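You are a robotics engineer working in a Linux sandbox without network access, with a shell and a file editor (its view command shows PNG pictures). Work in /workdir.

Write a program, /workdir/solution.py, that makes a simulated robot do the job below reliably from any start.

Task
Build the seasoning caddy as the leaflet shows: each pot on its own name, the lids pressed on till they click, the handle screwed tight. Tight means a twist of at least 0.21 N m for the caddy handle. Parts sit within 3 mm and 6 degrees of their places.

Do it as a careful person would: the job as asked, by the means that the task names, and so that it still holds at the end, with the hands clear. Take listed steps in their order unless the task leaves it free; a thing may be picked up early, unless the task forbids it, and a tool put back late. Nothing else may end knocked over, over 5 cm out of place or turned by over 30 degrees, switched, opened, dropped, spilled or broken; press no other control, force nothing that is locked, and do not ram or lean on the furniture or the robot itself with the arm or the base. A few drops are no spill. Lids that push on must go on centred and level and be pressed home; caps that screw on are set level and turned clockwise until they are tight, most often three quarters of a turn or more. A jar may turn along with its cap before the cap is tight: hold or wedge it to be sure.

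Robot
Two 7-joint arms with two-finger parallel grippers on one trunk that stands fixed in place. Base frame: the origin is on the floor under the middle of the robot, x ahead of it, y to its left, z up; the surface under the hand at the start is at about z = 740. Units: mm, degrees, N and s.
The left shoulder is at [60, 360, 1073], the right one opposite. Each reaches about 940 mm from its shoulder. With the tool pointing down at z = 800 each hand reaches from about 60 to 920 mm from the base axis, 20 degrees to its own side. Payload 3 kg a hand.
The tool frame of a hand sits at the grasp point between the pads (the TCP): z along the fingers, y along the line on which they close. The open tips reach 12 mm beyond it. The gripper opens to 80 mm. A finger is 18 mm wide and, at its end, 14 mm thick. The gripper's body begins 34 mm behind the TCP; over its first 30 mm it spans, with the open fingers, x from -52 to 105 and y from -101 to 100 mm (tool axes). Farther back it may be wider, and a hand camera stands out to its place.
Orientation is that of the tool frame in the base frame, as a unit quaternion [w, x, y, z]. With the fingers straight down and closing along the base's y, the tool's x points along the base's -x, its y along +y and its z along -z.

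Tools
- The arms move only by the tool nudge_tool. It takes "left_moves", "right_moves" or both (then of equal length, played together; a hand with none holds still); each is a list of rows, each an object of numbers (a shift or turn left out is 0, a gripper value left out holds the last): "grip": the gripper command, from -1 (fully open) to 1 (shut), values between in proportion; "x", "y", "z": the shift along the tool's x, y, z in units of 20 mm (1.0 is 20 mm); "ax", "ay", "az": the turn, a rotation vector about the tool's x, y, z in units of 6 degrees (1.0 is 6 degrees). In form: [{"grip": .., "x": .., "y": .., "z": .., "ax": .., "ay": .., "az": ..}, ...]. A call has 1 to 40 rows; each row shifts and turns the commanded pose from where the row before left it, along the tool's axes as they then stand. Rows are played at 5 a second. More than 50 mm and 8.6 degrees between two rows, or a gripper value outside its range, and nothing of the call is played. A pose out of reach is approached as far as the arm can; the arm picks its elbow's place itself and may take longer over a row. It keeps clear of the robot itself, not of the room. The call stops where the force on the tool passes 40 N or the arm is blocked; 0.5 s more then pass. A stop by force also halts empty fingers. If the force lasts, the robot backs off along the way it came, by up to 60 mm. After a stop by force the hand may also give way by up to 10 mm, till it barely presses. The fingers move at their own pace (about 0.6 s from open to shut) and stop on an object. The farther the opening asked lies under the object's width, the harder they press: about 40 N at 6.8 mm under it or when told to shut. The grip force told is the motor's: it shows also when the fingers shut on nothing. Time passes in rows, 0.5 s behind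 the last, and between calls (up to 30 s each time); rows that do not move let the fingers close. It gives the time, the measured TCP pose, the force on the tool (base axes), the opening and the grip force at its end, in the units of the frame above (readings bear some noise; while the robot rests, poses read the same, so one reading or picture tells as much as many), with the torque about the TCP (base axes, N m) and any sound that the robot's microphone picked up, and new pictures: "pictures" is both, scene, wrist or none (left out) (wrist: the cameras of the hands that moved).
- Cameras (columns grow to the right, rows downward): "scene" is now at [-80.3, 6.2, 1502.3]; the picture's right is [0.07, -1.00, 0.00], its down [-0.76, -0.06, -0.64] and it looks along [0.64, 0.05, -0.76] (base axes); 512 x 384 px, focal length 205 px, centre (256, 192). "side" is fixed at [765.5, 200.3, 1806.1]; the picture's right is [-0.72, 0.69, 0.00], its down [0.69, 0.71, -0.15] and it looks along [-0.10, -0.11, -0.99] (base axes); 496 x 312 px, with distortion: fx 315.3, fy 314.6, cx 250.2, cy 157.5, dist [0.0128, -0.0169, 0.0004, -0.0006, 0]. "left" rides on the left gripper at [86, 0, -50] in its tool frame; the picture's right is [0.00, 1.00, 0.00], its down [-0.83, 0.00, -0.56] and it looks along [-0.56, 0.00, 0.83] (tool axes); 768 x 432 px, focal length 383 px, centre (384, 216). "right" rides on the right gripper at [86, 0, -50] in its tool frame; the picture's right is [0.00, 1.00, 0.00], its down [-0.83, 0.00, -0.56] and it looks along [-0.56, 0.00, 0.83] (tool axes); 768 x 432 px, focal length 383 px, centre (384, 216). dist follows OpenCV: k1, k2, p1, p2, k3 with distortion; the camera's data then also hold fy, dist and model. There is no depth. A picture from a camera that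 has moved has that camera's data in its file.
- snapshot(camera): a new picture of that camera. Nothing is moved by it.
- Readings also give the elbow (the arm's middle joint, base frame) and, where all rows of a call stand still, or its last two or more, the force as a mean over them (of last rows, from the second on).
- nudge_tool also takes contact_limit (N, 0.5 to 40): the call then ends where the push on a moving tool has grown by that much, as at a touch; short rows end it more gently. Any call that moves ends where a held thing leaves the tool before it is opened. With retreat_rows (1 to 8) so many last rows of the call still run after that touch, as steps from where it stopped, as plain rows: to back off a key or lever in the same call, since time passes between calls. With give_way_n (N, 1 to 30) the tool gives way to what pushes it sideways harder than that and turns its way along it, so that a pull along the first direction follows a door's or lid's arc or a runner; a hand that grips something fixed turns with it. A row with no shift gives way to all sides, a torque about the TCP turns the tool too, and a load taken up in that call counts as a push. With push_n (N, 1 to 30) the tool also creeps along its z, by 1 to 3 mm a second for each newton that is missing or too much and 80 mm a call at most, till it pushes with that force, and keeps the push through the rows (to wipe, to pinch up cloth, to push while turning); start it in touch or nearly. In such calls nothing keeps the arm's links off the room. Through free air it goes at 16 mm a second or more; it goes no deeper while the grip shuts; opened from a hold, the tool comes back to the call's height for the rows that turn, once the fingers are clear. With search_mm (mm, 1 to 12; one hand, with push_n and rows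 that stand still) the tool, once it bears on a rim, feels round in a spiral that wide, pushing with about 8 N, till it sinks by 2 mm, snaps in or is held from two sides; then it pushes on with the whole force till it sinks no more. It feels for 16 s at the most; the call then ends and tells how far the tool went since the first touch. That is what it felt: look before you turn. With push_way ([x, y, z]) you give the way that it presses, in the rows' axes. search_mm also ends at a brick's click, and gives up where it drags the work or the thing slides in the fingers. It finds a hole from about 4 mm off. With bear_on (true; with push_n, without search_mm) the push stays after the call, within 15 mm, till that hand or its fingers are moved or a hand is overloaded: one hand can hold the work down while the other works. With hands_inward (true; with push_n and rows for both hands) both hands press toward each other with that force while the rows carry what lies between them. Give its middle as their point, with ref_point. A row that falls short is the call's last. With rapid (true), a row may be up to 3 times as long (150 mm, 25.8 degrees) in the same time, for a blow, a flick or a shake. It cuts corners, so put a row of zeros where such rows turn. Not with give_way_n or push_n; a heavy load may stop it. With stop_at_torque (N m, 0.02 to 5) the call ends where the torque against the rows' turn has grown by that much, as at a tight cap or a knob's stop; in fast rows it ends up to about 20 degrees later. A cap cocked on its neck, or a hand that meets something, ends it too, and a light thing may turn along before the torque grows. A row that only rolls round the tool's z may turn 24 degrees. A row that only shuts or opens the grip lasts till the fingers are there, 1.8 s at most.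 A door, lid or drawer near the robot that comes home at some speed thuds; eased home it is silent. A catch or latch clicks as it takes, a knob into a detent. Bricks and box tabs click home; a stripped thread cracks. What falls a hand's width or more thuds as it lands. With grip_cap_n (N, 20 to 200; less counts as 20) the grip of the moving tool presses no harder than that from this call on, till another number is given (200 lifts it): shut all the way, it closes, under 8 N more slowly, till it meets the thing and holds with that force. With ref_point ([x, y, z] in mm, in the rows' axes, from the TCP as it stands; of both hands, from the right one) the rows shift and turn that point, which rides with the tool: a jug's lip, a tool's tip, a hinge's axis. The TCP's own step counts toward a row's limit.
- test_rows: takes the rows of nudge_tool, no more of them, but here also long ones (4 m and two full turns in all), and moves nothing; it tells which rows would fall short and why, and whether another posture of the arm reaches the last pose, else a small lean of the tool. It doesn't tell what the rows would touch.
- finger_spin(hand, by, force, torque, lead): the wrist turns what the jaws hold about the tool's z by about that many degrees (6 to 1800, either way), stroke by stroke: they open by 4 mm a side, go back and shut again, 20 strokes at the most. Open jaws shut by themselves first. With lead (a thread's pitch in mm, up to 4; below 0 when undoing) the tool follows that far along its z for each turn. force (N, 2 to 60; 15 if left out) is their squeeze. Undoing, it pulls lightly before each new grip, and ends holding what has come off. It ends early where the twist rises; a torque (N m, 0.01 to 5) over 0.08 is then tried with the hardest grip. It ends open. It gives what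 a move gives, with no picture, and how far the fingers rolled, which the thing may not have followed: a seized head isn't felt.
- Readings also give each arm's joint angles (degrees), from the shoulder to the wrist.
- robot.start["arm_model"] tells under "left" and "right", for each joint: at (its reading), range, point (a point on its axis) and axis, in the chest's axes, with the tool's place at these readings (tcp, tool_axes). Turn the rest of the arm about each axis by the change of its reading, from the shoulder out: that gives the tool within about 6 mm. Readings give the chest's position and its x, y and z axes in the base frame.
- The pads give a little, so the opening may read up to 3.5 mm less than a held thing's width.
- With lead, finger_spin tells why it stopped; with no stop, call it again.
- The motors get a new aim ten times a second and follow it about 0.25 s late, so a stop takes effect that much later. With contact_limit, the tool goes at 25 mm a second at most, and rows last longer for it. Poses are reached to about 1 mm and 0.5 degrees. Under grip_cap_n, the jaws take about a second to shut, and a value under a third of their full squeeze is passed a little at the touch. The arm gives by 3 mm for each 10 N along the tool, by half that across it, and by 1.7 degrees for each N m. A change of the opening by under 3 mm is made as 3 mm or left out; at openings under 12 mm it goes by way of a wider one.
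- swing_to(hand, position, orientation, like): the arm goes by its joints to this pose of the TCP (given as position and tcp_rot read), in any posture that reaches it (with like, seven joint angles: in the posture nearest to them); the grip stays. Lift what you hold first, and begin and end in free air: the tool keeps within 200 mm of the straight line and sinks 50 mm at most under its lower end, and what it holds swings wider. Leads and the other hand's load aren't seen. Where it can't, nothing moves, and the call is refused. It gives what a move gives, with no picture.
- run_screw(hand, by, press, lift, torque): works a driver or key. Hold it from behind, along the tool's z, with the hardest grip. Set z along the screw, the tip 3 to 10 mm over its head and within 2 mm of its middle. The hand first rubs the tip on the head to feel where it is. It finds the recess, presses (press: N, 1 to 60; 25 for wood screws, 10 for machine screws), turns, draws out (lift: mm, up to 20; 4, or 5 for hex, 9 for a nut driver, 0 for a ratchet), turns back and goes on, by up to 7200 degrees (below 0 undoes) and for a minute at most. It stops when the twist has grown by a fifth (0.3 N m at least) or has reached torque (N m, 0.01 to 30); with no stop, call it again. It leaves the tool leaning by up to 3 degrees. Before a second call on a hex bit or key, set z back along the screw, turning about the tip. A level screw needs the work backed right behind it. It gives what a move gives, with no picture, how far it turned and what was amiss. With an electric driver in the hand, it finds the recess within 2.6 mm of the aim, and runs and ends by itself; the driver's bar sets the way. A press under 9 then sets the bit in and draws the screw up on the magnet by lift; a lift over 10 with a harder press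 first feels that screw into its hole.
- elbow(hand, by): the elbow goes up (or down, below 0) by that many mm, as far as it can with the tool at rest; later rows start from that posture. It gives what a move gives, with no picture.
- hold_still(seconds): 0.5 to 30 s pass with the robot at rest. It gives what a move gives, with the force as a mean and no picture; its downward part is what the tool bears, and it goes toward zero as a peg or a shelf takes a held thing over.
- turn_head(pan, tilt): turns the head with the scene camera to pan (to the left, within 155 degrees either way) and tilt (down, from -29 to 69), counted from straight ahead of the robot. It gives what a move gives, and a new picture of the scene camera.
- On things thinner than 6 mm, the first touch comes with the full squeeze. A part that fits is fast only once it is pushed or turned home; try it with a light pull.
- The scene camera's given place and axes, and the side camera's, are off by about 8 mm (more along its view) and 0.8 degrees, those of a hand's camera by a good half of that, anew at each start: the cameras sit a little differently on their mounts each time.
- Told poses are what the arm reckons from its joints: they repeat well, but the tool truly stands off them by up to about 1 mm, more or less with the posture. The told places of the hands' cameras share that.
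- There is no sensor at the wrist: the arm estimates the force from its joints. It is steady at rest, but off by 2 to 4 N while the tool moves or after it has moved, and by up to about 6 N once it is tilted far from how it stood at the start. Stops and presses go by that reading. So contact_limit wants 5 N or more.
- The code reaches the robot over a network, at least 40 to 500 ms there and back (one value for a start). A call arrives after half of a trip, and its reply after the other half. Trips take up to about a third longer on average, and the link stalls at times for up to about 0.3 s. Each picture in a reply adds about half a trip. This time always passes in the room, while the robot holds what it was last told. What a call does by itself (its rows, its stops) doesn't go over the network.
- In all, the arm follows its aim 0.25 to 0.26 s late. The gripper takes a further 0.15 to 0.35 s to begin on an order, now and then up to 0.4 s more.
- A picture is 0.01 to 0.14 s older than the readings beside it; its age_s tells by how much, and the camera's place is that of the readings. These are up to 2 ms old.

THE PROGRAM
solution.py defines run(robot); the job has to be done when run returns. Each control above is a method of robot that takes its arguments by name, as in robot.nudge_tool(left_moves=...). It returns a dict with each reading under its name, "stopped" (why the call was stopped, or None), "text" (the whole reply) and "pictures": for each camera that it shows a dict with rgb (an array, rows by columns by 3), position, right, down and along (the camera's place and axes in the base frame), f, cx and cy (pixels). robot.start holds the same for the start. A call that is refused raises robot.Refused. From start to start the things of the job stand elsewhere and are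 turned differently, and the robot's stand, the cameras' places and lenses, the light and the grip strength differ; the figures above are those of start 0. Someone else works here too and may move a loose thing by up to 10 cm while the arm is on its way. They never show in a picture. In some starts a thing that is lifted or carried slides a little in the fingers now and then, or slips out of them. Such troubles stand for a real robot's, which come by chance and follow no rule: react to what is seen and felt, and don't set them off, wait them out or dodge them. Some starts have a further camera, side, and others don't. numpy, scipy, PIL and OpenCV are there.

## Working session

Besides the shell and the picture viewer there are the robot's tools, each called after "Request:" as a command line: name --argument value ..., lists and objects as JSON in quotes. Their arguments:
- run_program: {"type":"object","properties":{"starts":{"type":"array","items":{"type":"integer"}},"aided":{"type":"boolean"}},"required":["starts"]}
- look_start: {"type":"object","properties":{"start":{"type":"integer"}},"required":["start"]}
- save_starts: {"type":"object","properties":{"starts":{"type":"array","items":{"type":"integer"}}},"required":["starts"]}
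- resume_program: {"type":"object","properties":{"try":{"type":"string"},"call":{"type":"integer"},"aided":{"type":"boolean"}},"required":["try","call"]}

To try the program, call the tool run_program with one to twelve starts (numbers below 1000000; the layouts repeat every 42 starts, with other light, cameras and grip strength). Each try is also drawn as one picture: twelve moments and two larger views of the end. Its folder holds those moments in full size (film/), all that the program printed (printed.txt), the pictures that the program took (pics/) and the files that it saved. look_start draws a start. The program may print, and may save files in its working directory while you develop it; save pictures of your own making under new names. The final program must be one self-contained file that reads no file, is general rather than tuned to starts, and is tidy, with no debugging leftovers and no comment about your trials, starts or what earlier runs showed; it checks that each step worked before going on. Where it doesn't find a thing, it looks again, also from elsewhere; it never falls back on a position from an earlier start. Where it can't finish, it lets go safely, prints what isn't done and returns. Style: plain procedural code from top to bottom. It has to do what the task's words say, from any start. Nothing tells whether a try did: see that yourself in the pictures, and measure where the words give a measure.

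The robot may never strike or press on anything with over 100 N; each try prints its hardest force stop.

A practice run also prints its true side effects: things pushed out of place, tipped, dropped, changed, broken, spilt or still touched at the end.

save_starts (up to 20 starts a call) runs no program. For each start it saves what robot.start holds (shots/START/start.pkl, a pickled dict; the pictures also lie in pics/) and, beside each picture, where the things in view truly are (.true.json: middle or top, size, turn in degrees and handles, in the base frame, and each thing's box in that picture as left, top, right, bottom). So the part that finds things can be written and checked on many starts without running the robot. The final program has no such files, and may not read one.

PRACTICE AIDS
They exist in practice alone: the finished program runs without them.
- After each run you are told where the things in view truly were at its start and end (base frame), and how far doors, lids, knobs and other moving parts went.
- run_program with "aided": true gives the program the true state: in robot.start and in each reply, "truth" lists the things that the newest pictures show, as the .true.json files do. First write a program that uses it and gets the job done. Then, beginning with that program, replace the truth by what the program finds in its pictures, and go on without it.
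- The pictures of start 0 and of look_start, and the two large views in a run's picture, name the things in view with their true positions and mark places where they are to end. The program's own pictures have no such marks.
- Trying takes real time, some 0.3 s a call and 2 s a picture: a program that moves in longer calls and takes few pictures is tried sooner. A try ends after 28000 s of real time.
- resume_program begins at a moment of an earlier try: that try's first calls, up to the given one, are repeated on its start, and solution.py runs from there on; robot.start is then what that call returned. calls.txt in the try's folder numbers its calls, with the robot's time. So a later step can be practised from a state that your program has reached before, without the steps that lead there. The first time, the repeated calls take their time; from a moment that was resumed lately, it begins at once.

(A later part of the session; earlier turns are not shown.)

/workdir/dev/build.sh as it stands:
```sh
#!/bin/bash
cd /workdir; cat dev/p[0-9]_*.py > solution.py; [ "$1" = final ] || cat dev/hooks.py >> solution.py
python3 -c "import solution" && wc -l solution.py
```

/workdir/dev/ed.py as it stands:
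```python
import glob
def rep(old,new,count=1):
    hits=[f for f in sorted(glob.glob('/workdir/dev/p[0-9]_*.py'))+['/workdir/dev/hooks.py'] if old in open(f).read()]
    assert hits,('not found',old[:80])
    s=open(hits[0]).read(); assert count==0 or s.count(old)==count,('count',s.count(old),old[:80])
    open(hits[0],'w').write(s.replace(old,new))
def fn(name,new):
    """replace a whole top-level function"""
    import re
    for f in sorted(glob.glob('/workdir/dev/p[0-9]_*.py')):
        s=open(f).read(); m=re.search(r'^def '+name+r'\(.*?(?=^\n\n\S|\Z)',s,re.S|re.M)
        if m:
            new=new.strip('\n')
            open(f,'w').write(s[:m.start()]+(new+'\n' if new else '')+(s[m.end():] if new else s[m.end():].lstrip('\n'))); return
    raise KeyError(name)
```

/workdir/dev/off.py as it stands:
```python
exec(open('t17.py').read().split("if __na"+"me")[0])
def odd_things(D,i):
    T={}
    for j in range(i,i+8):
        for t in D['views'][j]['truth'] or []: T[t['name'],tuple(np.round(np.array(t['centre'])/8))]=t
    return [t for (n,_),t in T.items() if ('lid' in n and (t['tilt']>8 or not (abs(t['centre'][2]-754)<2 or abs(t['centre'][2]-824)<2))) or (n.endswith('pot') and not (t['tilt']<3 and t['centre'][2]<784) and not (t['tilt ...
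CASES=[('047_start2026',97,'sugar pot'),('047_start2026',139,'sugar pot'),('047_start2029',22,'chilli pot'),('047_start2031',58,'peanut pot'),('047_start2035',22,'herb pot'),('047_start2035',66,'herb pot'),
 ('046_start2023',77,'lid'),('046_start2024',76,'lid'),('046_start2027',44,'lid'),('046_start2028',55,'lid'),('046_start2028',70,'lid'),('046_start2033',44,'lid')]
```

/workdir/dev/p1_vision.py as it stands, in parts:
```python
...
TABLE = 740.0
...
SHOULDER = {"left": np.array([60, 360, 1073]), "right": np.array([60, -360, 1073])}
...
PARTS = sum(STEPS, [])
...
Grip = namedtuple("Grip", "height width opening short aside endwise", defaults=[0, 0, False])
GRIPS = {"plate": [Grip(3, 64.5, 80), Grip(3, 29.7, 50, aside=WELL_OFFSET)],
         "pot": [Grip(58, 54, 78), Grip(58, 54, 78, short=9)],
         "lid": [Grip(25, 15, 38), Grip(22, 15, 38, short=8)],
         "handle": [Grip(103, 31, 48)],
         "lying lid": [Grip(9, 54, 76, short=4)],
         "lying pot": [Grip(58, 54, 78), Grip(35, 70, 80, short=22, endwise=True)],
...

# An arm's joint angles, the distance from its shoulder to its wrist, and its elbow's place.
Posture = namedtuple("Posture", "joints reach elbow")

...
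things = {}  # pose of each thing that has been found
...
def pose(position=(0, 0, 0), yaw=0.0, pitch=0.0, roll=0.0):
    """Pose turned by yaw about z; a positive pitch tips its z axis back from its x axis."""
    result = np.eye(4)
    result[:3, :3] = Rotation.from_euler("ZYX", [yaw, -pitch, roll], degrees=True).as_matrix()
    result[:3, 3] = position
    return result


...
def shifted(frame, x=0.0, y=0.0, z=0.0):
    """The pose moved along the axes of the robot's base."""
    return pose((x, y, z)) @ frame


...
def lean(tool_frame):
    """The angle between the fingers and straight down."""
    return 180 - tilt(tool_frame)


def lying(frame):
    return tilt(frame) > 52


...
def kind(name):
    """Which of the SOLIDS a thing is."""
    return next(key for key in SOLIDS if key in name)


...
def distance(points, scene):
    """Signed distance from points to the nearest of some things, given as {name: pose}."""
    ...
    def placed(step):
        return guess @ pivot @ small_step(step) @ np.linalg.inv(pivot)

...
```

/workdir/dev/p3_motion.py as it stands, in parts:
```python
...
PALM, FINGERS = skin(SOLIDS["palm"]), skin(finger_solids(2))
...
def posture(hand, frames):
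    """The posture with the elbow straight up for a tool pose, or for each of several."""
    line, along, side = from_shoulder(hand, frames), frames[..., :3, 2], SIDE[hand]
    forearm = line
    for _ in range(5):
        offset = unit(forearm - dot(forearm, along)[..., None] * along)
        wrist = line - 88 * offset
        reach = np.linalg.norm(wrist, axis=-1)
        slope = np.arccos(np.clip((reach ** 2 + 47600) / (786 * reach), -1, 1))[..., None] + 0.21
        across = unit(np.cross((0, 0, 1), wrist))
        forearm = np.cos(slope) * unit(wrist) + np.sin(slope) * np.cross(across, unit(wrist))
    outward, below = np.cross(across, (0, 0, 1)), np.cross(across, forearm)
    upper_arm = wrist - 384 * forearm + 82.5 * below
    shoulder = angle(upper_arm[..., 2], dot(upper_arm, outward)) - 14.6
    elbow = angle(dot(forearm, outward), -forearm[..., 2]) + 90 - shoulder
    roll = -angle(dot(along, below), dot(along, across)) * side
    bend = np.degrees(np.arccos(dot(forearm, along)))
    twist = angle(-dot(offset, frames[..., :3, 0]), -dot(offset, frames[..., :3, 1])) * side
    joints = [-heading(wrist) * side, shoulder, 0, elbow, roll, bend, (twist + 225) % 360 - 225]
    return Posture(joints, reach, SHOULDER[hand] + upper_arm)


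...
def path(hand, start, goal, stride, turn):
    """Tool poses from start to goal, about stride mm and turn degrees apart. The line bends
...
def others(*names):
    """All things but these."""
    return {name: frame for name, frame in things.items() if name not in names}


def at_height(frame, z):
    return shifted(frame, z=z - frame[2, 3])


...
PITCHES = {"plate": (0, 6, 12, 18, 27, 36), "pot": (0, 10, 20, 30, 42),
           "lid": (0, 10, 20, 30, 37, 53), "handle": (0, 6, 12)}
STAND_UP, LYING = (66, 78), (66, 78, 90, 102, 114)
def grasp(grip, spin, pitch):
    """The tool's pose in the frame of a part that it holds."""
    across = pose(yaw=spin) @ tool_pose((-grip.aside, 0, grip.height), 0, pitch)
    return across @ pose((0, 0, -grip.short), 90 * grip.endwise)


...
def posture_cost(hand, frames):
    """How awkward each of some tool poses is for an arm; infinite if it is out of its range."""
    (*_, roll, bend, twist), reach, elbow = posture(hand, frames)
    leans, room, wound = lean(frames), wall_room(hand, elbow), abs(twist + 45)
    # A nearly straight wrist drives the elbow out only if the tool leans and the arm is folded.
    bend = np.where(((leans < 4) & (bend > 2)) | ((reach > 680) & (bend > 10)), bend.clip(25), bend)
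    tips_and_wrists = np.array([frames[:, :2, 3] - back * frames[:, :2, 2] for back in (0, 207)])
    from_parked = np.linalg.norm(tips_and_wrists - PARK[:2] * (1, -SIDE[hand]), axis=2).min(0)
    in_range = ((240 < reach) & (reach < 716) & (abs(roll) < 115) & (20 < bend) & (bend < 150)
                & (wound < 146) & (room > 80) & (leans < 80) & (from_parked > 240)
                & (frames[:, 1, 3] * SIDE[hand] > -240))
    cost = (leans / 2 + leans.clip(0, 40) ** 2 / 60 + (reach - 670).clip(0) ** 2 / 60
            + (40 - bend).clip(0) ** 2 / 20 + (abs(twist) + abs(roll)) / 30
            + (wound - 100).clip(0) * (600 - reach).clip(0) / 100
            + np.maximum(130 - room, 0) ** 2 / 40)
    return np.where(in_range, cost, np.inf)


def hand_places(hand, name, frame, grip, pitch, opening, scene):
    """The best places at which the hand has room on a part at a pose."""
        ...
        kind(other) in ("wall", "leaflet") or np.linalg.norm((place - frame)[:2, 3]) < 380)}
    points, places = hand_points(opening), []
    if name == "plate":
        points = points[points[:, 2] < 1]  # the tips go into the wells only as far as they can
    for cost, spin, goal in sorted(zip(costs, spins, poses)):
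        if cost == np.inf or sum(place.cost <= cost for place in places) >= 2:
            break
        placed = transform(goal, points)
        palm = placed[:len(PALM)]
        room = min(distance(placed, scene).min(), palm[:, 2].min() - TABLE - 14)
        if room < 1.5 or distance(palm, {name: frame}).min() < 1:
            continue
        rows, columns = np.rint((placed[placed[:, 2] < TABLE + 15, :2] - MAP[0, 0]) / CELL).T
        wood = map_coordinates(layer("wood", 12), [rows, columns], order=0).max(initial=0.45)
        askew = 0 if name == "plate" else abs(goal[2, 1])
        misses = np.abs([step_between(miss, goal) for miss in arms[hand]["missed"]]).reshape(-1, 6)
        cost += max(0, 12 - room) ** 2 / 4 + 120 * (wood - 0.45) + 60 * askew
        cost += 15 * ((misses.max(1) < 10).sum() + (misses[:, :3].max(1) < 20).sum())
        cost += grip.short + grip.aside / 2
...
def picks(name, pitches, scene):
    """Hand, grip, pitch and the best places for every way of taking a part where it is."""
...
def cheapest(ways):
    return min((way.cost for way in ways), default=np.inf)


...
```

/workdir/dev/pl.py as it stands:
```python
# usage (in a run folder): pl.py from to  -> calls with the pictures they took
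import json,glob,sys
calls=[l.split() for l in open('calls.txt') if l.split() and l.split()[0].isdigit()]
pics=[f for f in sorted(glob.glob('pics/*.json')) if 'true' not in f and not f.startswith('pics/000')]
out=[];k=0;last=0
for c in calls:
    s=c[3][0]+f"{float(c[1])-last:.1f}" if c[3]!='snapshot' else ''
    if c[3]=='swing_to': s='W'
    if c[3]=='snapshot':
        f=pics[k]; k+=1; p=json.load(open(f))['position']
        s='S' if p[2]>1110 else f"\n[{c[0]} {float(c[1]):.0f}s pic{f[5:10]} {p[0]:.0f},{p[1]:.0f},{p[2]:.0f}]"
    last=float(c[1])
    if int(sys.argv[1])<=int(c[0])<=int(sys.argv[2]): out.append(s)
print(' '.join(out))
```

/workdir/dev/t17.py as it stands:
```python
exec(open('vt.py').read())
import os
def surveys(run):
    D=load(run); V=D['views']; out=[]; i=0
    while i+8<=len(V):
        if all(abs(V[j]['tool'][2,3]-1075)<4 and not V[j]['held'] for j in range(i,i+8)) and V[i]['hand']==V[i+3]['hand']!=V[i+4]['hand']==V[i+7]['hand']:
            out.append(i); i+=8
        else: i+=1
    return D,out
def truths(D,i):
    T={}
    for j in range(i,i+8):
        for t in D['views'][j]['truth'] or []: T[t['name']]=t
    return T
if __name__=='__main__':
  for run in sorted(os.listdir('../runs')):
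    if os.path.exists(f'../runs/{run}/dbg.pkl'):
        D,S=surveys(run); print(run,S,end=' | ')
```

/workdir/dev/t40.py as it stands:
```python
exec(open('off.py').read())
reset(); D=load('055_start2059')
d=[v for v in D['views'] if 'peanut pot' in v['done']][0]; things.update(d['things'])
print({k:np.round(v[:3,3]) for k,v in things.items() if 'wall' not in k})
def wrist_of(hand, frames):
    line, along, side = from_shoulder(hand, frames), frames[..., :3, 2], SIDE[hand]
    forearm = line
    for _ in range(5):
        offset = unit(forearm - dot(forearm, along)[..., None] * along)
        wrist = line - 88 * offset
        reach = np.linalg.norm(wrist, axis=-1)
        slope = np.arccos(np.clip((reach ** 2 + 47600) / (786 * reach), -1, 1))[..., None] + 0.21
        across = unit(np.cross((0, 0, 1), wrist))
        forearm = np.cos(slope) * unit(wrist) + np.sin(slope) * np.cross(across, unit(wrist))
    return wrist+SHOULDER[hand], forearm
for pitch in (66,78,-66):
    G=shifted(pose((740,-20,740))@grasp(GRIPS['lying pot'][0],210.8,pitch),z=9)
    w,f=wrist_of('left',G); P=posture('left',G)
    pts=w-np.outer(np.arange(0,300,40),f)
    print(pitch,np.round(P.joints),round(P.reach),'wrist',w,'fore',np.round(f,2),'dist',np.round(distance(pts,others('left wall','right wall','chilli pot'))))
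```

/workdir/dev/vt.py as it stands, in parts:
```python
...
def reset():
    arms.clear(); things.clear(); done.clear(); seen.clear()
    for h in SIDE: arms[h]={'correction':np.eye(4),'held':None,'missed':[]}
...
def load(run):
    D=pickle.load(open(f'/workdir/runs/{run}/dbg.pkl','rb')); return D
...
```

```bash
cd /workdir/dev; grep -h -B6 "leant on" ../runs/055_start2056/trace.txt | grep -v measure | cut -c1-330 | head -14; grep -h -B4 "up to 47" ../runs/055_start2059/trace.txt | cut -c1-330; sed -i 's/for pitch in (66,78,-66)/for pitch in (-78,)/' t40.py; python3 t40.py | tail -1
```

```text
   122      . l 1 -0.95 {'grip_cap_n': 200} [790.9 338.  996.3] F [1.3, 3.3, -0.7] M 0.03 gap 78.1 0.1  
   126        . l 1  {'hand': 'left'} [751.7 524.4 999.7] F [2.4, 1.9, 1.0] M 0.23 gap 78.1 0.1  
   126     < swing left = None
   130    < locate left = True
   136      . l 13  {'contact_limit': 7} [750.2 526.7 808.8] F [2.5, 2.5, 2.8] M 0.28 gap 78.1 0.0  
   139      . l 9  {'contact_limit': 5} [751.5 527.5 802.4] F [1.1, 1.5, 1.8] M 0.23 gap 78.1 0.1  {'the left wrist leant on something, up to 16 N': ''}
   141      . l 1 1.0  [752.6 527.  802.4] F [1.6, 1.3, 1.8] M 0.15 gap 52.9 39.0  {'the left wrist leant on something, up to 16 N': ''}
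   143      . l 6   [750.4 527.6 823. ] F [0.5, 1.6, -0.6] M 0.15 gap 52.9 39.3  {'the left wrist leant on something, up to 15 N': ''}
   545    < pick = True
   545    > set_down left ((<[740. -20. 740.] y0.0 t0.0> 210.80) (<[ 360. -140.  740.] y0.0 t0.0> 210.96) (<[540. 360. 740.] y0.0 t0.0> 330.00) (<[540. 360. 740.] y0.0 t0.0> 345.00) (<[420. 300. 740.] y0.0 t0.0> -9.46) (<[295.9 180.7 766.4] y-29.6 t90.0> 0))
   553        . l 1  {'hand': 'left'} [740.1 -20.5 999.8] F [0.9, -0.5, -3.4] M -0.39 gap 53.3 28.8  
   553     < swing left = None
   562       . l 11  {'contact_limit': 6} [741.2 -24.7 807.1] F [-0.4, -1.1, -3.2] M -0.51 gap 53.3 28.9 stopped in row 10 (left hand): the arm was blocked (forearm on something outside); the commanded pose is now t {'the left forearm leant on something, up to 47 N': ''}
-78 [ 41.  65.   0.  72. -95.  69. -45.] 665 wrist [545.62 -63.92 911.32] fore [ 0.52 -0.45 -0.73] dist [108. 130. 158. 189. 222. 257. 293. 329.]
```

```bash
cd /workdir/dev; cat > e72.py <<'EOF'
from ed import *
rep('''# An arm's joint angles, the distance from its shoulder to its wrist, and its elbow's place.
Posture = namedtuple("Posture", "joints reach elbow")''','''# An arm's joint angles, the distance from its shoulder to its wrist, its elbow's place, and the
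# middles of three balls that enclose its wrist.
Posture = namedtuple("Posture", "joints reach elbow balls")
BALL_RADIUS = 62''')
rep('''    return Posture(joints, reach, SHOULDER[hand] + upper_arm)''','''    balls = wrist + np.multiply.outer((-70, 0, 70), np.cross(along, offset))
    return Posture(joints, reach, SHOULDER[hand] + upper_arm, SHOULDER[hand] + balls)''')
rep("(*_, roll, bend, twist), reach, elbow = posture","(*_, roll, bend, twist), reach, elbow, _ = posture")
rep('''        palm = placed[:len(PALM)]
        room = min(distance(placed, scene).min(), palm[:, 2].min() - TABLE - 14)
''','''        palm, balls = placed[:len(PALM)], posture(hand, goal).balls
        room = min(distance(placed, scene).min(), palm[:, 2].min() - TABLE - 14,
                   distance(balls, scene).min() - BALL_RADIUS)
''')
EOF
python3 e72.py; ./build.sh; grep -h "> pass_on chilli" ../runs/055_start2056/trace.txt | head -1| cut -c1-160; cat > t40.py <<'EOF'
exec(open('off.py').read())
import re,glob
reset(); D=load('055_start2059')
d=[v for v in D['views'] if 'peanut pot' in v['done']][0]; things.update(d['things'])
G=shifted(pose((740,-20,740))@grasp(GRIPS['lying pot'][0],210.8,-78),z=9)
b=posture('left',G).balls; print(b,distance(b,others('left wall','right wall','chilli pot')))
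reset(); D=load('055_start2056')
for i,v in enumerate(D['views'][16:22]):
    if lean(v['tool'])>55 and not v['held']:
        things.update(v['things']); G=at_height(v['tool'],802.4); b=posture('left',G).balls
        print(i,G[:3,3],round(lean(G)),np.round(posture('left',G).joints),b,{k:np.round(distance(b,{k:f})) for k,f in things.items() if distance(b,{k:f}).min()<100})
# all stand-ups that went without contact: least ball clearance
for run in sorted(os.listdir('../runs')):
    if run[:3] not in ('041','042','045','047','048','051','055') or not os.path.exists(f'../runs/{run}/dbg.pkl'): continue
    t=open(f'../runs/{run}/trace.txt').read()
    D=None
    for m in re.finditer(r'> pass_on ([a-z ]+) \(\(([\d.]+) (\w+) \((\d+) (\d+) \d+ (\d+) 0 False\) (-?\d+) [-\d.]+ <\[ *([-\d.]+) +([-\d.]+) +740. *\] y0.0 t0.0> ([-\d.]+)',t):
        name,cost,hand,h,w,sh,pitch,x,y,spin=m.groups()
        if abs(int(pitch))<60: continue
        G=pose((float(x),float(y),740))@grasp(Grip(int(h),int(w),0,int(sh)),float(spin),int(pitch))
        b=posture(hand,G).balls
        print(f"{name[:2]}{hand[0]}:{'/'.join(str(int(z-740)) for z in b[:,2])}",end=' ') if b[:,2].min()<885 else print('.',end='')
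EOF
python3 t40.py
```

```text
1797 solution.py
   121  > pass_on chilli pot ((114.42 left (58 54 78 0 0 False) -78 253.49 <[644.7 595.3 767. ] y135.0 t90.0> 180.00) (123.62 left (58 54 78 0 0 False) -78 253.
[[ 579.92 -101.49  959.4 ]
 [ 545.62  -63.92  911.32]
 [ 511.33  -26.35  863.23]] [168.07 107.55  58.94]
0 [790.8 336.  802.4] 78 [  12.   53.    0.   95. -114.   62.  -30.] [[670.51 200.8  953.21]
 [623.93 240.22 918.91]
 [577.36 279.64 884.61]] {}
2 [750.2 526.4 802.4] 78 [ -0.  55.   0.  91. -97.  71. -35.] [[705.95 352.5  955.03]
 [648.46 361.09 916.04]
 [590.96 369.67 877.05]] {'herb pot': array([172., 112.,  67.]), 'peanut pot': array([230., 160.,  91.])}
............har:211/178/144 ..................har:213/169/126 .....pel:210/170/129 ...sul:209/175/140 ..............................per:211/169/127 chl:210/162/114 .
```

```bash
cd /workdir/dev; sed -i 's/^BALL_RADIUS = 62/BALL_RADIUS = 75/' p1_vision.py; ./build.sh; cat > t41.py <<'EOF'
exec(open('off.py').read())
import sys
G=hand_places.__globals__
runs={}
for run in sorted(os.listdir('../runs')):
    if run[:3] in ('039','040','041','042','043','045','051') and os.path.exists(f'../runs/{run}/dbg.pkl'): runs[int(run.split('start')[1])%42]=run
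n=0
for lay,run in sorted(runs.items())[int(sys.argv[1])::2]:
    reset(); D=load(run); use(D,range(8)); things.update(D['views'][16]['things']); n+=1
    for name in PARTS:
        if name not in things: continue
        pitches=LYING if lying(things[name]) else PITCHES[kind(name)]
        c=[]
        for r in (-1000,75):
            G['BALL_RADIUS']=r
            c.append(cheapest(p[0] for *_,p in picks(name,pitches,things)))
        if abs(c[0]-c[1])>0.5: print(lay,name,np.round(c),flush=True)
print(n,'layouts')
EOF
(OMP_NUM_THREADS=1 timeout 560 python3 t41.py 0 > o1.txt 2>&1 & OMP_NUM_THREADS=1 timeout 560 python3 t41.py 1 > o2.txt 2>&1; wait); cat o1.txt o2.txt
```

```text
1797 solution.py
21 layouts
21 layouts
```

```bash
cd /workdir; dev/build.sh final; cp solution.py dev/final_v3.py; awk 'length>100' solution.py | wc -l
```

```text
1717 solution.py
0
```

Request:
run_program --starts '[3010,3011,3012,3013,3014,3015,3016,3017,3018,3019,3020,3021]'

```text
start 3010: the program ran to its end; ended at 1107 s after 645 calls; force stops 0; side effects: none; picture: runs/056_start3010/film.png
truly, at the start (base frame, mm): caddy base middle [729.0, 59.0, 766.0], turned 96.0 degrees; caddy well plate middle [469.0, -145.0, 741.0], turned 70.0 degrees; chilli seasoning pot middle [618.0, 232.0, 775.0], turned 155.0 degrees; sugar seasoning pot middle [834.0, -124.0, 775.0], turned -176.0 degrees; peanut seasoning pot middle [771.0, 230.0, 775.0], turned -49.0 degrees; herb seasoning pot middle [477.0, 51.0, 775.0], turned -122.0 degrees; seasoning pot lid middle [568.0, 51.0, 754.0], turned -34.0 degrees; seasoning pot lid middle [546.0, 343.0, 754.0], turned -170.0 degrees; seasoning pot lid middle [939.0, -318.0, 754.0], turned -74.0 degrees; seasoning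 pot lid middle [812.0, -261.0, 754.0], turned 139.0 degrees; caddy handle middle [594.0, -431.0, 754.0], turned -88.0 degrees; wooden plate rest middle [680.0, -220.0, 747.0], turned -90.0 degrees; wooden peg stand middle [637.0, -386.0, 751.0], turned -114.0 degrees
truly, at the end (base frame, mm): caddy base middle [729.0, 58.0, 766.0], turned 96.0 degrees; caddy well plate middle [729.0, 57.0, 777.0], turned 97.0 degrees; chilli seasoning pot middle [774.0, 20.0, 782.0], turned 142.0 degrees; sugar seasoning pot middle [766.0, 103.0, 782.0], turned 171.0 degrees; peanut seasoning pot middle [692.0, 11.0, 782.0], turned -53.0 degrees; herb seasoning pot middle [682.0, 94.0, 782.0], turned 155.0 degrees; seasoning pot lid middle [774.0, 20.0, 824.0], turned -30.0 degrees; seasoning pot lid middle [766.0, 103.0, 824.0], turned 172.0 degrees; seasoning pot lid middle [682.0, 94.0, 824.0], turned -104.0 degrees; seasoning pot lid middle [692.0, 11.0, 824.0], turned 162.0 degrees; caddy handle middle [729.0, 58.0, 837.0], turned -115.0 degrees; wooden peg stand middle [637.0, -386.0, 751.0], turned -114.0 degrees
The caddy is built.

start 3011: the program ran to its end; ended at 1081 s after 637 calls; force stops 0; side effects: none; picture: runs/056_start3011/film.png
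truly, at the start (base frame, mm): caddy base middle [478.0, 33.0, 766.0], turned 90.0 degrees; caddy well plate middle [587.0, -284.0, 755.0], turned -86.0 degrees; chilli seasoning pot middle [766.0, -95.0, 775.0], turned 71.0 degrees; sugar seasoning pot middle [699.0, 236.0, 775.0], turned -110.0 degrees; peanut seasoning pot middle [445.0, -139.0, 775.0], turned -123.0 degrees; herb seasoning pot middle [660.0, -40.0, 775.0], turned 147.0 degrees; seasoning pot lid middle [692.0, 351.0, 754.0], turned -75.0 degrees; seasoning pot lid middle [682.0, 96.0, 754.0], turned -32.0 degrees; seasoning pot lid middle [728.0, -199.0, 754.0], turned -66.0 degrees; seasoning pot lid middle [594.0, -128.0, 754.0], turned -75.0 degrees; caddy handle middle [459.0, -257.0, 762.0], turned -171.0 degrees; wooden plate rest middle [587.0, -284.0, 747.0], turned -86.0 degrees; wooden peg stand middle [620.0, -455.0, 751.0], turned -90.0 degrees
truly, at the end (base frame, mm): caddy base middle [478.0, 33.0, 766.0], turned 90.0 degrees; caddy well plate middle [478.0, 32.0, 777.0], turned -90.0 degrees; chilli seasoning pot middle [521.0, -11.0, 782.0], turned 132.0 degrees; sugar seasoning pot middle [521.0, 74.0, 782.0], turned -117.0 degrees; peanut seasoning pot middle [435.0, -10.0, 782.0], turned 155.0 degrees; herb seasoning pot middle [436.0, 74.0, 782.0], turned 137.0 degrees; seasoning pot lid middle [436.0, 74.0, 824.0], turned -112.0 degrees; seasoning pot lid middle [521.0, -11.0, 824.0], turned -48.0 degrees; seasoning pot lid middle [521.0, 74.0, 824.0], turned -36.0 degrees; seasoning pot lid middle [435.0, -10.0, 824.0], turned -107.0 degrees; caddy handle middle [478.0, 33.0, 837.0], turned 87.0 degrees; wooden plate rest middle [586.0, -284.0, 747.0], turned -86.0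 degrees; wooden peg stand middle [620.0, -455.0, 751.0], turned -90.0 degrees
The caddy is built.

start 3012: the program ran to its end; ended at 1171 s after 663 calls; force stops 0; side effects: none; picture: runs/056_start3012/film.png
truly, at the start (base frame, mm): caddy base middle [748.0, -36.0, 766.0], turned 85.0 degrees; caddy well plate middle [763.0, -270.0, 755.0], turned -86.0 degrees; chilli seasoning pot middle [643.0, 318.0, 775.0], turned 26.0 degrees; sugar seasoning pot middle [892.0, -9.0, 775.0], turned -64.0 degrees; peanut seasoning pot middle [840.0, 182.0, 775.0], turned -15.0 degrees; herb seasoning pot middle [738.0, 356.0, 775.0], turned 131.0 degrees; seasoning pot lid middle [519.0, 84.0, 754.0], turned -103.0 degrees; seasoning pot lid middle [849.0, 388.0, 754.0], turned 137.0 degrees; seasoning pot lid middle [580.0, -121.0, 754.0], turned -71.0 degrees; seasoning pot lid middle [553.0, -300.0, 754.0], turned 71.0 degrees; caddy handle middle [759.0, -491.0, 754.0], turned -75.0 degrees; wooden peg stand middle [720.0, -405.0, 751.0], turned -90.0 degrees; wooden plate rest middle [763.0, -270.0, 747.0], turned -86.0 degrees
truly, at the end (base frame, mm): caddy base middle [750.0, -37.0, 766.0], turned 85.0 degrees; caddy well plate middle [750.0, -38.0, 777.0], turned -95.0 degrees; chilli seasoning pot middle [789.0, -83.0, 782.0], turned 24.0 degrees; sugar seasoning pot middle [797.0, 0.0, 782.0], turned 21.0 degrees; peanut seasoning pot middle [706.0, -76.0, 782.0], turned -37.0 degrees; herb seasoning pot middle [713.0, 7.0, 782.0], turned 103.0 degrees; seasoning pot lid middle [789.0, -83.0, 824.0], turned -127.0 degrees; seasoning pot lid middle [797.0, 0.0, 824.0], turned 123.0 degrees; seasoning pot lid middle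 [713.0, 7.0, 824.0], turned -55.0 degrees; seasoning pot lid middle [706.0, -76.0, 824.0], turned 87.0 degrees; caddy handle middle [750.0, -37.0, 837.0], turned -120.0 degrees
The caddy is built.

start 3013: the program ran to its end; ended at 1044 s after 593 calls; force stops 0; side effects: none; picture: runs/056_start3013/film.png
truly, at the start (base frame, mm): caddy base middle [664.0, -76.0, 766.0], turned -90.0 degrees; caddy well plate middle [589.0, -283.0, 754.0], turned 104.0 degrees; chilli seasoning pot middle [769.0, 259.0, 775.0], turned 147.0 degrees; sugar seasoning pot middle [595.0, 298.0, 775.0], turned 146.0 degrees; peanut seasoning pot middle [481.0, 60.0, 775.0], turned 89.0 degrees; herb seasoning pot middle [663.0, 109.0, 775.0], turned -86.0 degrees; seasoning pot lid middle [516.0, -82.0, 754.0], turned -25.0 degrees; seasoning pot lid middle [551.0, 203.0, 754.0], turned -164.0 degrees; seasoning pot lid middle [802.0, -123.0, 754.0], turned 96.0 degrees; seasoning pot lid middle [785.0, -421.0, 754.0], turned 3.0 degrees; caddy handle middle [818.0, -239.0, 754.0], turned 1.0 degrees; wooden plate rest middle [620.0, -323.0, 747.0], turned -83.0 degrees; wooden peg stand middle [620.0, -455.0, 751.0], turned -90.0 degrees
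truly, at the end (base frame, mm): caddy base middle [665.0, -77.0, 766.0], turned -90.0 degrees; caddy well plate middle [665.0, -77.0, 777.0], turned -180.0 degrees; chilli seasoning pot middle [623.0, -36.0, 782.0], turned 120.0 degrees; sugar seasoning pot middle [623.0, -120.0, 782.0], turned 143.0 degrees; peanut seasoning pot middle [708.0, -35.0, 782.0], turned 86.0 degrees; herb seasoning pot middle [708.0, -118.0, 782.0], turned -104.0 degrees; seasoning pot lid middle [623.0, -36.0, 824.0], turned -28.0 degrees; seasoning pot lid middle [623.0, -120.0, 824.0], turned 171.0 degrees; seasoning pot lid middle [708.0, -118.0, 824.0], turned 31.0 degrees; seasoning pot lid middle [708.0, -35.0, 824.0], turned 34.0 degrees; caddy handle middle [665.0, -77.0, 837.0], turned -90.0 degrees; wooden peg stand middle [620.0, -455.0, 751.0], turned -90.0 degrees; wooden plate rest middle [620.0, -323.0, 747.0], turned -83.0 degrees
The caddy is built.

start 3014: the program ran to its end; ended at 1029 s after 580 calls; force stops 0; side effects: none; picture: runs/056_start3014/film.png
truly, at the start (base frame, mm): caddy base middle [641.0, 35.0, 766.0], turned 77.0 degrees; caddy well plate middle [507.0, -191.0, 755.0], turned 82.0 degrees; chilli seasoning pot middle [790.0, 55.0, 775.0], turned 97.0 degrees; sugar seasoning pot middle [472.0, 189.0, 775.0], turned 178.0 degrees; peanut seasoning pot middle [747.0, 337.0, 775.0], turned 152.0 degrees; herb seasoning pot middle [643.0, 376.0, 775.0], turned 53.0 degrees; seasoning pot lid middle [456.0, 73.0, 754.0], turned -114.0 degrees; seasoning pot lid middle [660.0, 223.0, 754.0], turned -82.0 degrees; seasoning pot lid middle [762.0, -135.0, 754.0], turned 2.0 degrees; seasoning pot lid middle [696.0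, -255.0, 754.0], turned -52.0 degrees; caddy handle middle [778.0, -370.0, 754.0], turned -7.0 degrees; wooden plate rest middle [570.0, -221.0, 747.0], turned -91.0 degrees; wooden peg stand middle [620.0, -355.0, 751.0], turned -90.0 degrees; caddy leaflet middle [954.0, 30.0, 873.0], turned -90.0 degrees
truly, at the end (base frame, mm): caddy base middle [641.0, 35.0, 766.0], turned 77.0 degrees; caddy well plate middle [641.0, 34.0, 777.0], turned 77.0 degrees; chilli seasoning pot middle [672.0, -17.0, 782.0], turned 74.0 degrees; sugar seasoning pot middle [691.0, 65.0, 782.0], turned 167.0 degrees; peanut seasoning pot middle [590.0, 3.0, 782.0], turned 90.0 degrees; herb seasoning pot middle [609.0, 84.0, 782.0], turned 25.0 degrees; seasoning pot lid middle [590.0, 3.0, 824.0], turned -127.0 degrees; seasoning pot lid middle [609.0, 84.0, 824.0], turned -96.0 degrees; seasoning pot lid middle [691.0, 65.0, 824.0], turned 19.0 degrees; seasoning pot lid middle [672.0, -17.0, 824.0], turned -32.0 degrees; caddy handle middle [641.0, 35.0, 837.0], turned 56.0 degrees; wooden peg stand middle [620.0, -355.0, 751.0], turned -90.0 degrees; wooden plate rest middle [569.0, -225.0, 747.0], turned -92.0 degrees
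The caddy is built.

start 3015: the program ran to its end; ended at 1134 s after 555 calls; force stops 0; side effects: none; picture: runs/056_start3015/film.png
truly, at the start (base frame, mm): caddy base middle [710.0, 142.0, 766.0], turned -91.0 degrees; caddy well plate middle [556.0, -109.0, 750.0], turned 1.0 degrees; chilli seasoning pot middle [879.0, 449.0, 775.0], turned 32.0 degrees; sugar seasoning pot middle [731.0, 302.0, 775.0], turned 134.0 degrees; peanut seasoning pot middle [530.0, 231.0, 775.0], turned 109.0 degrees; herb seasoning pot middle [638.0, 334.0, 775.0], turned 57.0 degrees; seasoning pot lid middle [827.0, 293.0, 754.0], turned 99.0 degrees; seasoning pot lid middle [775.0, 398.0, 754.0], turned -35.0 degrees; seasoning pot lid middle [772.0, -3.0, 754.0], turned -7.0 degrees; seasoning pot lid middle [911.0, -160.0, 754.0], turned -88.0 degrees; caddy handle middle [789.0, -255.0, 754.0], turned -3.0 degrees; wooden plate rest middle [680.0, -120.0, 747.0], turned -90.0 degrees; wooden peg stand middle [670.0, -255.0, 751.0], turned -90.0 degrees
truly, at the end (base frame, mm): caddy base middle [713.0, 144.0, 766.0], turned -91.0 degrees; caddy well plate middle [713.0, 144.0, 777.0], turned -1.0 degrees; chilli seasoning pot middle [672.0, 188.0, 782.0], turned 175.0 degrees; sugar seasoning pot middle [671.0, 104.0, 782.0], turned 176.0 degrees; peanut seasoning pot middle [756.0, 186.0, 782.0], turned 110.0 degrees; herb seasoning pot middle [755.0, 101.0, 782.0], turned 24.0 degrees; seasoning pot lid middle [755.0, 101.0, 824.0], turned 83.0 degrees; seasoning pot lid middle [756.0, 186.0, 824.0], turned -52.0 degrees; seasoning pot lid middle [672.0, 188.0, 824.0], turned -7.0 degrees; seasoning pot lid middle [671.0,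 104.0, 824.0], turned -109.0 degrees; caddy handle middle [713.0, 144.0, 837.0], turned 70.0 degrees; wooden peg stand middle [670.0, -255.0, 751.0], turned -90.0 degrees
The caddy is built.

start 3016: the program ran to its end; ended at 1111 s after 532 calls; force stops 0; side effects: none; picture: runs/056_start3016/film.png
truly, at the start (base frame, mm): caddy base middle [723.0, 0.0, 766.0], turned -92.0 degrees; caddy well plate middle [634.0, -198.0, 755.0], turned -89.0 degrees; chilli seasoning pot middle [833.0, 258.0, 775.0], turned 116.0 degrees; sugar seasoning pot middle [535.0, 45.0, 775.0], turned -88.0 degrees; peanut seasoning pot middle [461.0, 194.0, 775.0], turned 10.0 degrees; herb seasoning pot middle [562.0, 304.0, 775.0], turned -110.0 degrees; seasoning pot lid middle [805.0, 148.0, 754.0], turned -100.0 degrees; seasoning pot lid middle [742.0, 229.0, 754.0], turned -176.0 degrees; seasoning pot lid middle [465.0, -101.0, 754.0], turned -6.0 degrees; seasoning pot lid middle [783.0, -161.0, 754.0], turned -130.0 degrees; caddy handle middle [746.0, -492.0, 754.0], turned -87.0 degrees; wooden plate rest middle [626.0, -261.0, 747.0], turned -98.0 degrees; wooden peg stand middle [729.0, -433.0, 751.0], turned -55.0 degrees
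truly, at the end (base frame, mm): caddy base middle [723.0, 0.0, 766.0], turned -92.0 degrees; caddy well plate middle [723.0, 0.0, 777.0], turned -92.0 degrees; chilli seasoning pot middle [682.0, 44.0, 782.0], turned 96.0 degrees; sugar seasoning pot middle [679.0, -40.0, 782.0], turned -87.0 degrees; peanut seasoning pot middle [767.0, 40.0, 782.0], turned 23.0 degrees; herb seasoning pot middle [763.0, -42.0, 782.0], turned -29.0 degrees; seasoning pot lid middle [679.0, -40.0, 824.0], turned -148.0 degrees; seasoning pot lid middle [767.0, 40.0, 824.0], turned 170.0 degrees; seasoning pot lid middle [682.0, 44.0, 824.0], turned 16.0 degrees; seasoning pot lid middle [763.0, -42.0, 824.0], turned -151.0 degrees; caddy handle middle [723.0, 0.0, 837.0], turned 2.0 degrees; wooden plate rest middle [626.0, -259.0, 747.0], turned -98.0 degrees
The caddy is built.

start 3017: the program ran to its end; ended at 967 s after 528 calls; force stops 0; side effects: none; picture: runs/056_start3017/film.png
truly, at the start (base frame, mm): caddy base middle [696.0, 33.0, 766.0], turned -88.0 degrees; caddy well plate middle [442.0, -142.0, 741.0], turned 114.0 degrees; chilli seasoning pot middle [514.0, 167.0, 775.0], turned 130.0 degrees; sugar seasoning pot middle [676.0, 365.0, 775.0], turned -2.0 degrees; peanut seasoning pot middle [447.0, 310.0, 775.0], turned 179.0 degrees; herb seasoning pot middle [813.0, 400.0, 775.0], turned -164.0 degrees; seasoning pot lid middle [533.0, 39.0, 754.0], turned -117.0 degrees; seasoning pot lid middle [661.0, 192.0, 754.0], turned -141.0 degrees; seasoning pot lid middle [808.0, -383.0, 754.0], turned 12.0 degrees; seasoning pot lid middle [879.0, -206.0, 754.0], turned -127.0 degrees; caddy handle middle [802.0, -232.0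, 754.0], turned 3.0 degrees; wooden plate rest middle [729.0, -157.0, 747.0], turned -96.0 degrees; wooden peg stand middle [620.0, -355.0, 751.0], turned -90.0 degrees
truly, at the end (base frame, mm): caddy base middle [695.0, 32.0, 766.0], turned -88.0 degrees; caddy well plate middle [695.0, 32.0, 777.0], turned 92.0 degrees; chilli seasoning pot middle [653.0, 73.0, 782.0], turned 42.0 degrees; sugar seasoning pot middle [656.0, -11.0, 782.0], turned -19.0 degrees; peanut seasoning pot middle [736.0, 74.0, 782.0], turned 119.0 degrees; herb seasoning pot middle [738.0, -9.0, 782.0], turned 165.0 degrees; seasoning pot lid middle [656.0, -11.0, 824.0], turned -127.0 degrees; seasoning pot lid middle [736.0, 74.0, 824.0], turned -120.0 degrees; seasoning pot lid middle [738.0, -9.0, 824.0], turned 41.0 degrees; seasoning pot lid middle [653.0, 73.0, 824.0], turned -176.0 degrees; caddy handle middle [695.0, 32.0, 837.0], turned -68.0 degrees; wooden peg stand middle [620.0, -355.0, 751.0], turned -90.0 degrees
The caddy is built.

start 3018: the program ran to its end; ended at 879 s after 526 calls; force stops 0; side effects: none; picture: runs/056_start3018/film.png
truly, at the start (base frame, mm): caddy base middle [531.0, 7.0, 766.0], turned -114.0 degrees; caddy well plate middle [630.0, -220.0, 755.0], turned -90.0 degrees; chilli seasoning pot middle [655.0, 377.0, 775.0], turned -68.0 degrees; sugar seasoning pot middle [875.0, 307.0, 775.0], turned -37.0 degrees; peanut seasoning pot middle [722.0, 239.0, 775.0], turned -94.0 degrees; herb seasoning pot middle [483.0, 195.0, 775.0], turned 58.0 degrees; seasoning pot lid middle [748.0, -21.0, 754.0], turned 124.0 degrees; seasoning pot lid middle [615.0, 226.0, 754.0], turned 59.0 degrees; seasoning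 pot lid middle [756.0, -368.0, 754.0], turned 162.0 degrees; seasoning pot lid middle [777.0, -229.0, 754.0], turned 40.0 degrees; caddy handle middle [543.0, -374.0, 754.0], turned 23.0 degrees; wooden plate rest middle [630.0, -220.0, 747.0], turned -90.0 degrees; wooden peg stand middle [620.0, -355.0, 751.0], turned -90.0 degrees
truly, at the end (base frame, mm): caddy base middle [531.0, 7.0, 766.0], turned -114.0 degrees; caddy well plate middle [531.0, 8.0, 777.0], turned -114.0 degrees; chilli seasoning pot middle [509.0, 63.0, 782.0], turned -103.0 degrees; sugar seasoning pot middle [475.0, -14.0, 782.0], turned 90.0 degrees; peanut seasoning pot middle [586.0, 30.0, 782.0], turned -115.0 degrees; herb seasoning pot middle [552.0, -48.0, 782.0], turned 10.0 degrees; seasoning pot lid middle [509.0, 63.0, 824.0], turned 141.0 degrees; seasoning pot lid middle [475.0, -14.0, 824.0], turned 31.0 degrees; seasoning pot lid middle [586.0, 30.0, 824.0], turned -161.0 degrees; seasoning pot lid middle [552.0, -48.0, 824.0], turned 62.0 degrees; caddy handle middle [531.0, 7.0, 837.0], turned -73.0 degrees; wooden peg stand middle [620.0, -355.0, 751.0], turned -90.0 degrees; wooden plate rest middle [629.0, -221.0, 747.0], turned -90.0 degrees
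The caddy is built.

start 3019: the program ran to its end; ended at 1043 s after 583 calls; force stops 0; side effects: none; picture: runs/056_start3019/film.png
truly, at the start (base frame, mm): caddy base middle [682.0, 5.0, 766.0], turned 168.0 degrees; caddy well plate middle [586.0, -218.0, 755.0], turned -91.0 degrees; chilli seasoning pot middle [723.0, 282.0, 775.0], turned 40.0 degrees; sugar seasoning pot middle [457.0, 300.0, 775.0], turned -112.0 degrees; peanut seasoning pot middle [503.0, 6.0, 775.0], turned 120.0 degrees; herb seasoning pot middle [590.0, 394.0, 775.0], turned 117.0 degrees; seasoning pot lid middle [735.0, 155.0, 754.0], turned 19.0 degrees; seasoning pot lid middle [597.0, 176.0, 754.0], turned -120.0 degrees; seasoning pot lid middle [741.0, -170.0, 754.0], turned 89.0 degrees; seasoning pot lid middle [741.0, -248.0, 754.0], turned 109.0 degrees; caddy handle middle [751.0, -357.0, 754.0], turned 67.0 degrees; wooden plate rest middle [586.0, -218.0, 747.0], turned -91.0 degrees; wooden peg stand middle [666.0, -381.0, 751.0], turned -86.0 degrees; caddy leaflet middle [950.0, 12.0, 873.0], turned -90.0 degrees
truly, at the end (base frame, mm): caddy base middle [683.0, 3.0, 766.0], turned 168.0 degrees; caddy well plate middle [684.0, 4.0, 777.0], turned -102.0 degrees; chilli seasoning pot middle [735.0, 36.0, 782.0], turned 20.0 degrees; sugar seasoning pot middle [652.0, 53.0, 782.0], turned -130.0 degrees; peanut seasoning pot middle [717.0, -47.0, 782.0], turned 151.0 degrees; herb seasoning pot middle [635.0, -28.0, 782.0], turned 139.0 degrees; seasoning pot lid middle [735.0, 36.0, 824.0], turned 55.0 degrees; seasoning pot lid middle [635.0, -28.0, 824.0], turned -134.0 degrees; seasoning pot lid middle [652.0, 53.0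, 824.0], turned 79.0 degrees; seasoning pot lid middle [717.0, -47.0, 824.0], turned 125.0 degrees; caddy handle middle [683.0, 3.0, 837.0], turned 35.0 degrees; wooden plate rest middle [587.0, -218.0, 747.0], turned -91.0 degrees; wooden peg stand middle [666.0, -381.0, 751.0], turned -86.0 degrees
The caddy is built.

start 3020: the program ran to its end; ended at 921 s after 553 calls; force stops 0; side effects: none; picture: runs/056_start3020/film.png
truly, at the start (base frame, mm): caddy base middle [480.0, 87.0, 766.0], turned -137.0 degrees; caddy well plate middle [563.0, -151.0, 755.0], turned -101.0 degrees; chilli seasoning pot middle [670.0, 310.0, 775.0], turned 46.0 degrees; sugar seasoning pot middle [766.0, 274.0, 775.0], turned 45.0 degrees; peanut seasoning pot middle [731.0, 23.0, 775.0], turned -74.0 degrees; herb seasoning pot middle [785.0, 150.0, 775.0], turned 144.0 degrees; seasoning pot lid middle [864.0, 469.0, 754.0], turned 63.0 degrees; seasoning pot lid middle [680.0, 155.0, 754.0], turned 68.0 degrees; seasoning pot lid middle [766.0, -234.0, 754.0], turned 166.0 degrees; seasoning pot lid middle [821.0, -29.0, 754.0], turned -124.0 degrees; caddy handle middle [599.0, -351.0, 754.0], turned -132.0 degrees; wooden plate rest middle [610.0, -159.0, 747.0], turned -98.0 degrees; wooden peg stand middle [638.0, -323.0, 751.0], turned -117.0 degrees
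truly, at the end (base frame, mm): caddy base middle [480.0, 87.0, 766.0], turned -138.0 degrees; caddy well plate middle [480.0, 88.0, 777.0], turned -138.0 degrees; chilli seasoning pot middle [482.0, 147.0, 782.0], turned 24.0 degrees; sugar seasoning pot middle [421.0, 91.0, 782.0], turned 44.0 degrees; peanut seasoning pot middle [539.0, 86.0, 782.0], turned -61.0 degrees; herb seasoning pot middle [477.0, 29.0, 782.0], turned 77.0 degrees; seasoning pot lid middle [477.0, 29.0, 824.0], turned 167.0 degrees; seasoning pot lid middle [482.0, 147.0, 824.0], turned 60.0 degrees; seasoning pot lid middle [539.0, 86.0, 824.0], turned -162.0 degrees; seasoning pot lid middle [421.0, 91.0, 824.0], turned 97.0 degrees; caddy handle middle [480.0, 87.0, 837.0], turned -105.0 degrees; wooden peg stand middle [638.0, -323.0, 751.0], turned -117.0 degrees
The caddy is built.

start 3021: the program ran to its end; ended at 1170 s after 555 calls; force stops 0; side effects: none; picture: runs/056_start3021/film.png
truly, at the start (base frame, mm): caddy base middle [564.0, 5.0, 766.0], turned -4.0 degrees; caddy well plate middle [618.0, -213.0, 755.0], turned -85.0 degrees; chilli seasoning pot middle [796.0, 316.0, 775.0], turned 141.0 degrees; sugar seasoning pot middle [694.0, 183.0, 775.0], turned 139.0 degrees; peanut seasoning pot middle [793.0, 147.0, 775.0], turned -129.0 degrees; herb seasoning pot middle [659.0, 301.0, 775.0], turned -136.0 degrees; seasoning pot lid middle [523.0, 205.0, 754.0], turned 91.0 degrees; seasoning pot lid middle [498.0, 326.0, 754.0], turned 54.0 degrees; seasoning pot lid middle [750.0, -70.0, 754.0], turned -169.0 degrees; seasoning pot lid middle [899.0, -224.0, 754.0], turned 18.0 degrees; caddy handle middle [722.0, -454.0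, 754.0], turned -98.0 degrees; wooden plate rest middle [618.0, -213.0, 747.0], turned -85.0 degrees; wooden peg stand middle [674.0, -399.0, 751.0], turned -67.0 degrees; caddy leaflet middle [948.0, 82.0, 873.0], turned -90.0 degrees
truly, at the end (base frame, mm): caddy base middle [564.0, 5.0, 766.0], turned -4.0 degrees; caddy well plate middle [565.0, 5.0, 777.0], turned -94.0 degrees; chilli seasoning pot middle [521.0, -35.0, 782.0], turned 14.0 degrees; sugar seasoning pot middle [605.0, -40.0, 782.0], turned 102.0 degrees; peanut seasoning pot middle [526.0, 49.0, 782.0], turned -147.0 degrees; herb seasoning pot middle [609.0, 45.0, 782.0], turned -146.0 degrees; seasoning pot lid middle [605.0, -40.0, 824.0], turned 73.0 degrees; seasoning pot lid middle [526.0, 49.0, 824.0], turned 25.0 degrees; seasoning pot lid middle [609.0, 45.0, 824.0], turned -155.0 degrees; seasoning pot lid middle [521.0, -35.0, 824.0], turned 89.0 degrees; caddy handle middle [564.0, 5.0, 837.0], turned 150.0 degrees; wooden peg stand middle [674.0, -399.0, 751.0], turned -67.0 degrees; wooden plate rest middle [618.0, -213.0, 747.0], turned -85.0 degrees
The caddy is built.
```

```bash
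cd /workdir; cmp solution.py dev/final_v3.py && cmp solution.py runs/056_start3021/solution.py && echo same; ls runs | tail -3
python3 - <<'EOF'
import numpy as np
# start: base x,y,yaw; plate x,y,yaw; chilli; sugar; peanut; herb; handle   (true end poses of run 056)
R={3010:[(729,58,96),(729,57,97),(774,20),(766,103),(692,11),(682,94),(729,58)],
3011:[(478,33,90),(478,32,-90),(521,-11),(521,74),(435,-10),(436,74),(478,33)],
3012:[(750,-37,85),(750,-38,-95),(789,-83),(797,0),(706,-76),(713,7),(750,-37)],
3013:[(665,-77,-90),(665,-77,-180),(623,-36),(623,-120),(708,-35),(708,-118),(665,-77)],
3014:[(641,35,77),(641,34,77),(672,-17),(691,65),(590,3),(609,84),(641,35)],
3015:[(713,144,-91),(713,144,-1),(672,188),(671,104),(756,186),(755,101),(713,144)],
3016:[(723,0,-92),(723,0,-92),(682,44),(679,-40),(767,40),(763,-42),(723,0)],
3017:[(695,32,-88),(695,32,92),(653,73),(656,-11),(736,74),(738,-9),(695,32)],
3018:[(531,7,-114),(531,8,-114),(509,63),(475,-14),(586,30),(552,-48),(531,7)],
3019:[(683,3,168),(684,4,-102),(735,36),(652,53),(717,-47),(635,-28),(683,3)],
3020:[(480,87,-138),(480,88,-138),(482,147),(421,91),(539,86),(477,29),(480,87)],
3021:[(564,5,-4),(565,5,-94),(521,-35),(605,-40),(526,49),(609,45),(564,5)]}
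want=np.array([(-42,-42),(42,-42),(-42,42),(42,42)])
for s,(b,p,*pots,h) in R.items():
    a=np.radians(b[2]); M=np.array([[np.cos(a),np.sin(a)],[-np.sin(a),np.cos(a)]])
    e=np.linalg.norm((np.array(pots)-b[:2])@M.T-want,axis=1)
    print(s,'pots off',np.round(e,1),'plate off',round(np.hypot(p[0]-b[0],p[1]-b[1]),1),'turn',(p[2]-b[2]+45)%90-45)
EOF
for d in runs/056_*; do echo -n "$(basename $d) "; (cd $d; python3 /workdir/dev/pl.py 0 2000 | grep -o "S" | wc -l | awk '{printf "%d surveys; ", $1/8}'); done; echo
python3 - <<'EOF'
import cv2,glob,numpy as np
ims=[]
for d in sorted(glob.glob('/workdir/runs/056_*')):
    f=[f for f in sorted(glob.glob(d+'/pics/*.png')) if 'scene' not in f and 'side' not in f][-2]
    im=cv2.resize(cv2.imread(f)[::-1,::-1],None,fx=.55,fy=.55); cv2.putText(im,d[-4:]+' '+f.split('/')[-1][:-4],(4,16),0,.5,(0,255,255),1); ims.append(im)
cv2.imwrite('/workdir/dev/m.png',np.vstack([np.hstack(ims[i:i+3]) for i in range(0,12,3)]))
EOF
```

```text
same
056_start3019
056_start3020
056_start3021
3010 pots off [1.3 1.2 0.9 1.6] plate off 1.0 turn 1
3011 pots off [2.2 1.4 1.4 1. ] plate off 1.0 turn 0
3012 pots off [1.  1.9 1.7 1.9] plate off 1.0 turn 0
3013 pots off [1.  1.  1.  1.4] plate off 0.0 turn 0
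3014 pots off [1.7 1.5 0.8 1.5] plate off 1.0 turn 0
3015 pots off [1.3 1.5 0.8 0.8] plate off 0.0 turn 0
3016 pots off [0.7 0.8 0.8 1.5] plate off 0.0 turn 0
3017 pots off [1.5 1.6 1.5 0.7] plate off 0.0 turn 0
3018 pots off [0.9 0.6 1.8 0.5] plate off 1.0 turn 0
3019 pots off [2.3 1.4 1.7 2.3] plate off 1.4 turn 0
3020 pots off [1.3 0.9 2.1 1.3] plate off 1.0 turn 0
3021 pots off [2.1 2.  1.3 1. ] plate off 1.0 turn 0
056_start3010 2 surveys; 056_start3011 3 surveys; 056_start3012 3 surveys; 056_start3013 3 surveys; 056_start3014 3 surveys; 056_start3015 2 surveys; 056_start3016 2 surveys; 056_start3017 2 surveys; 056_start3018 2 surveys; 056_start3019 2 surveys; 056_start3020 2 surveys; 056_start3021 2 surveys; 
```

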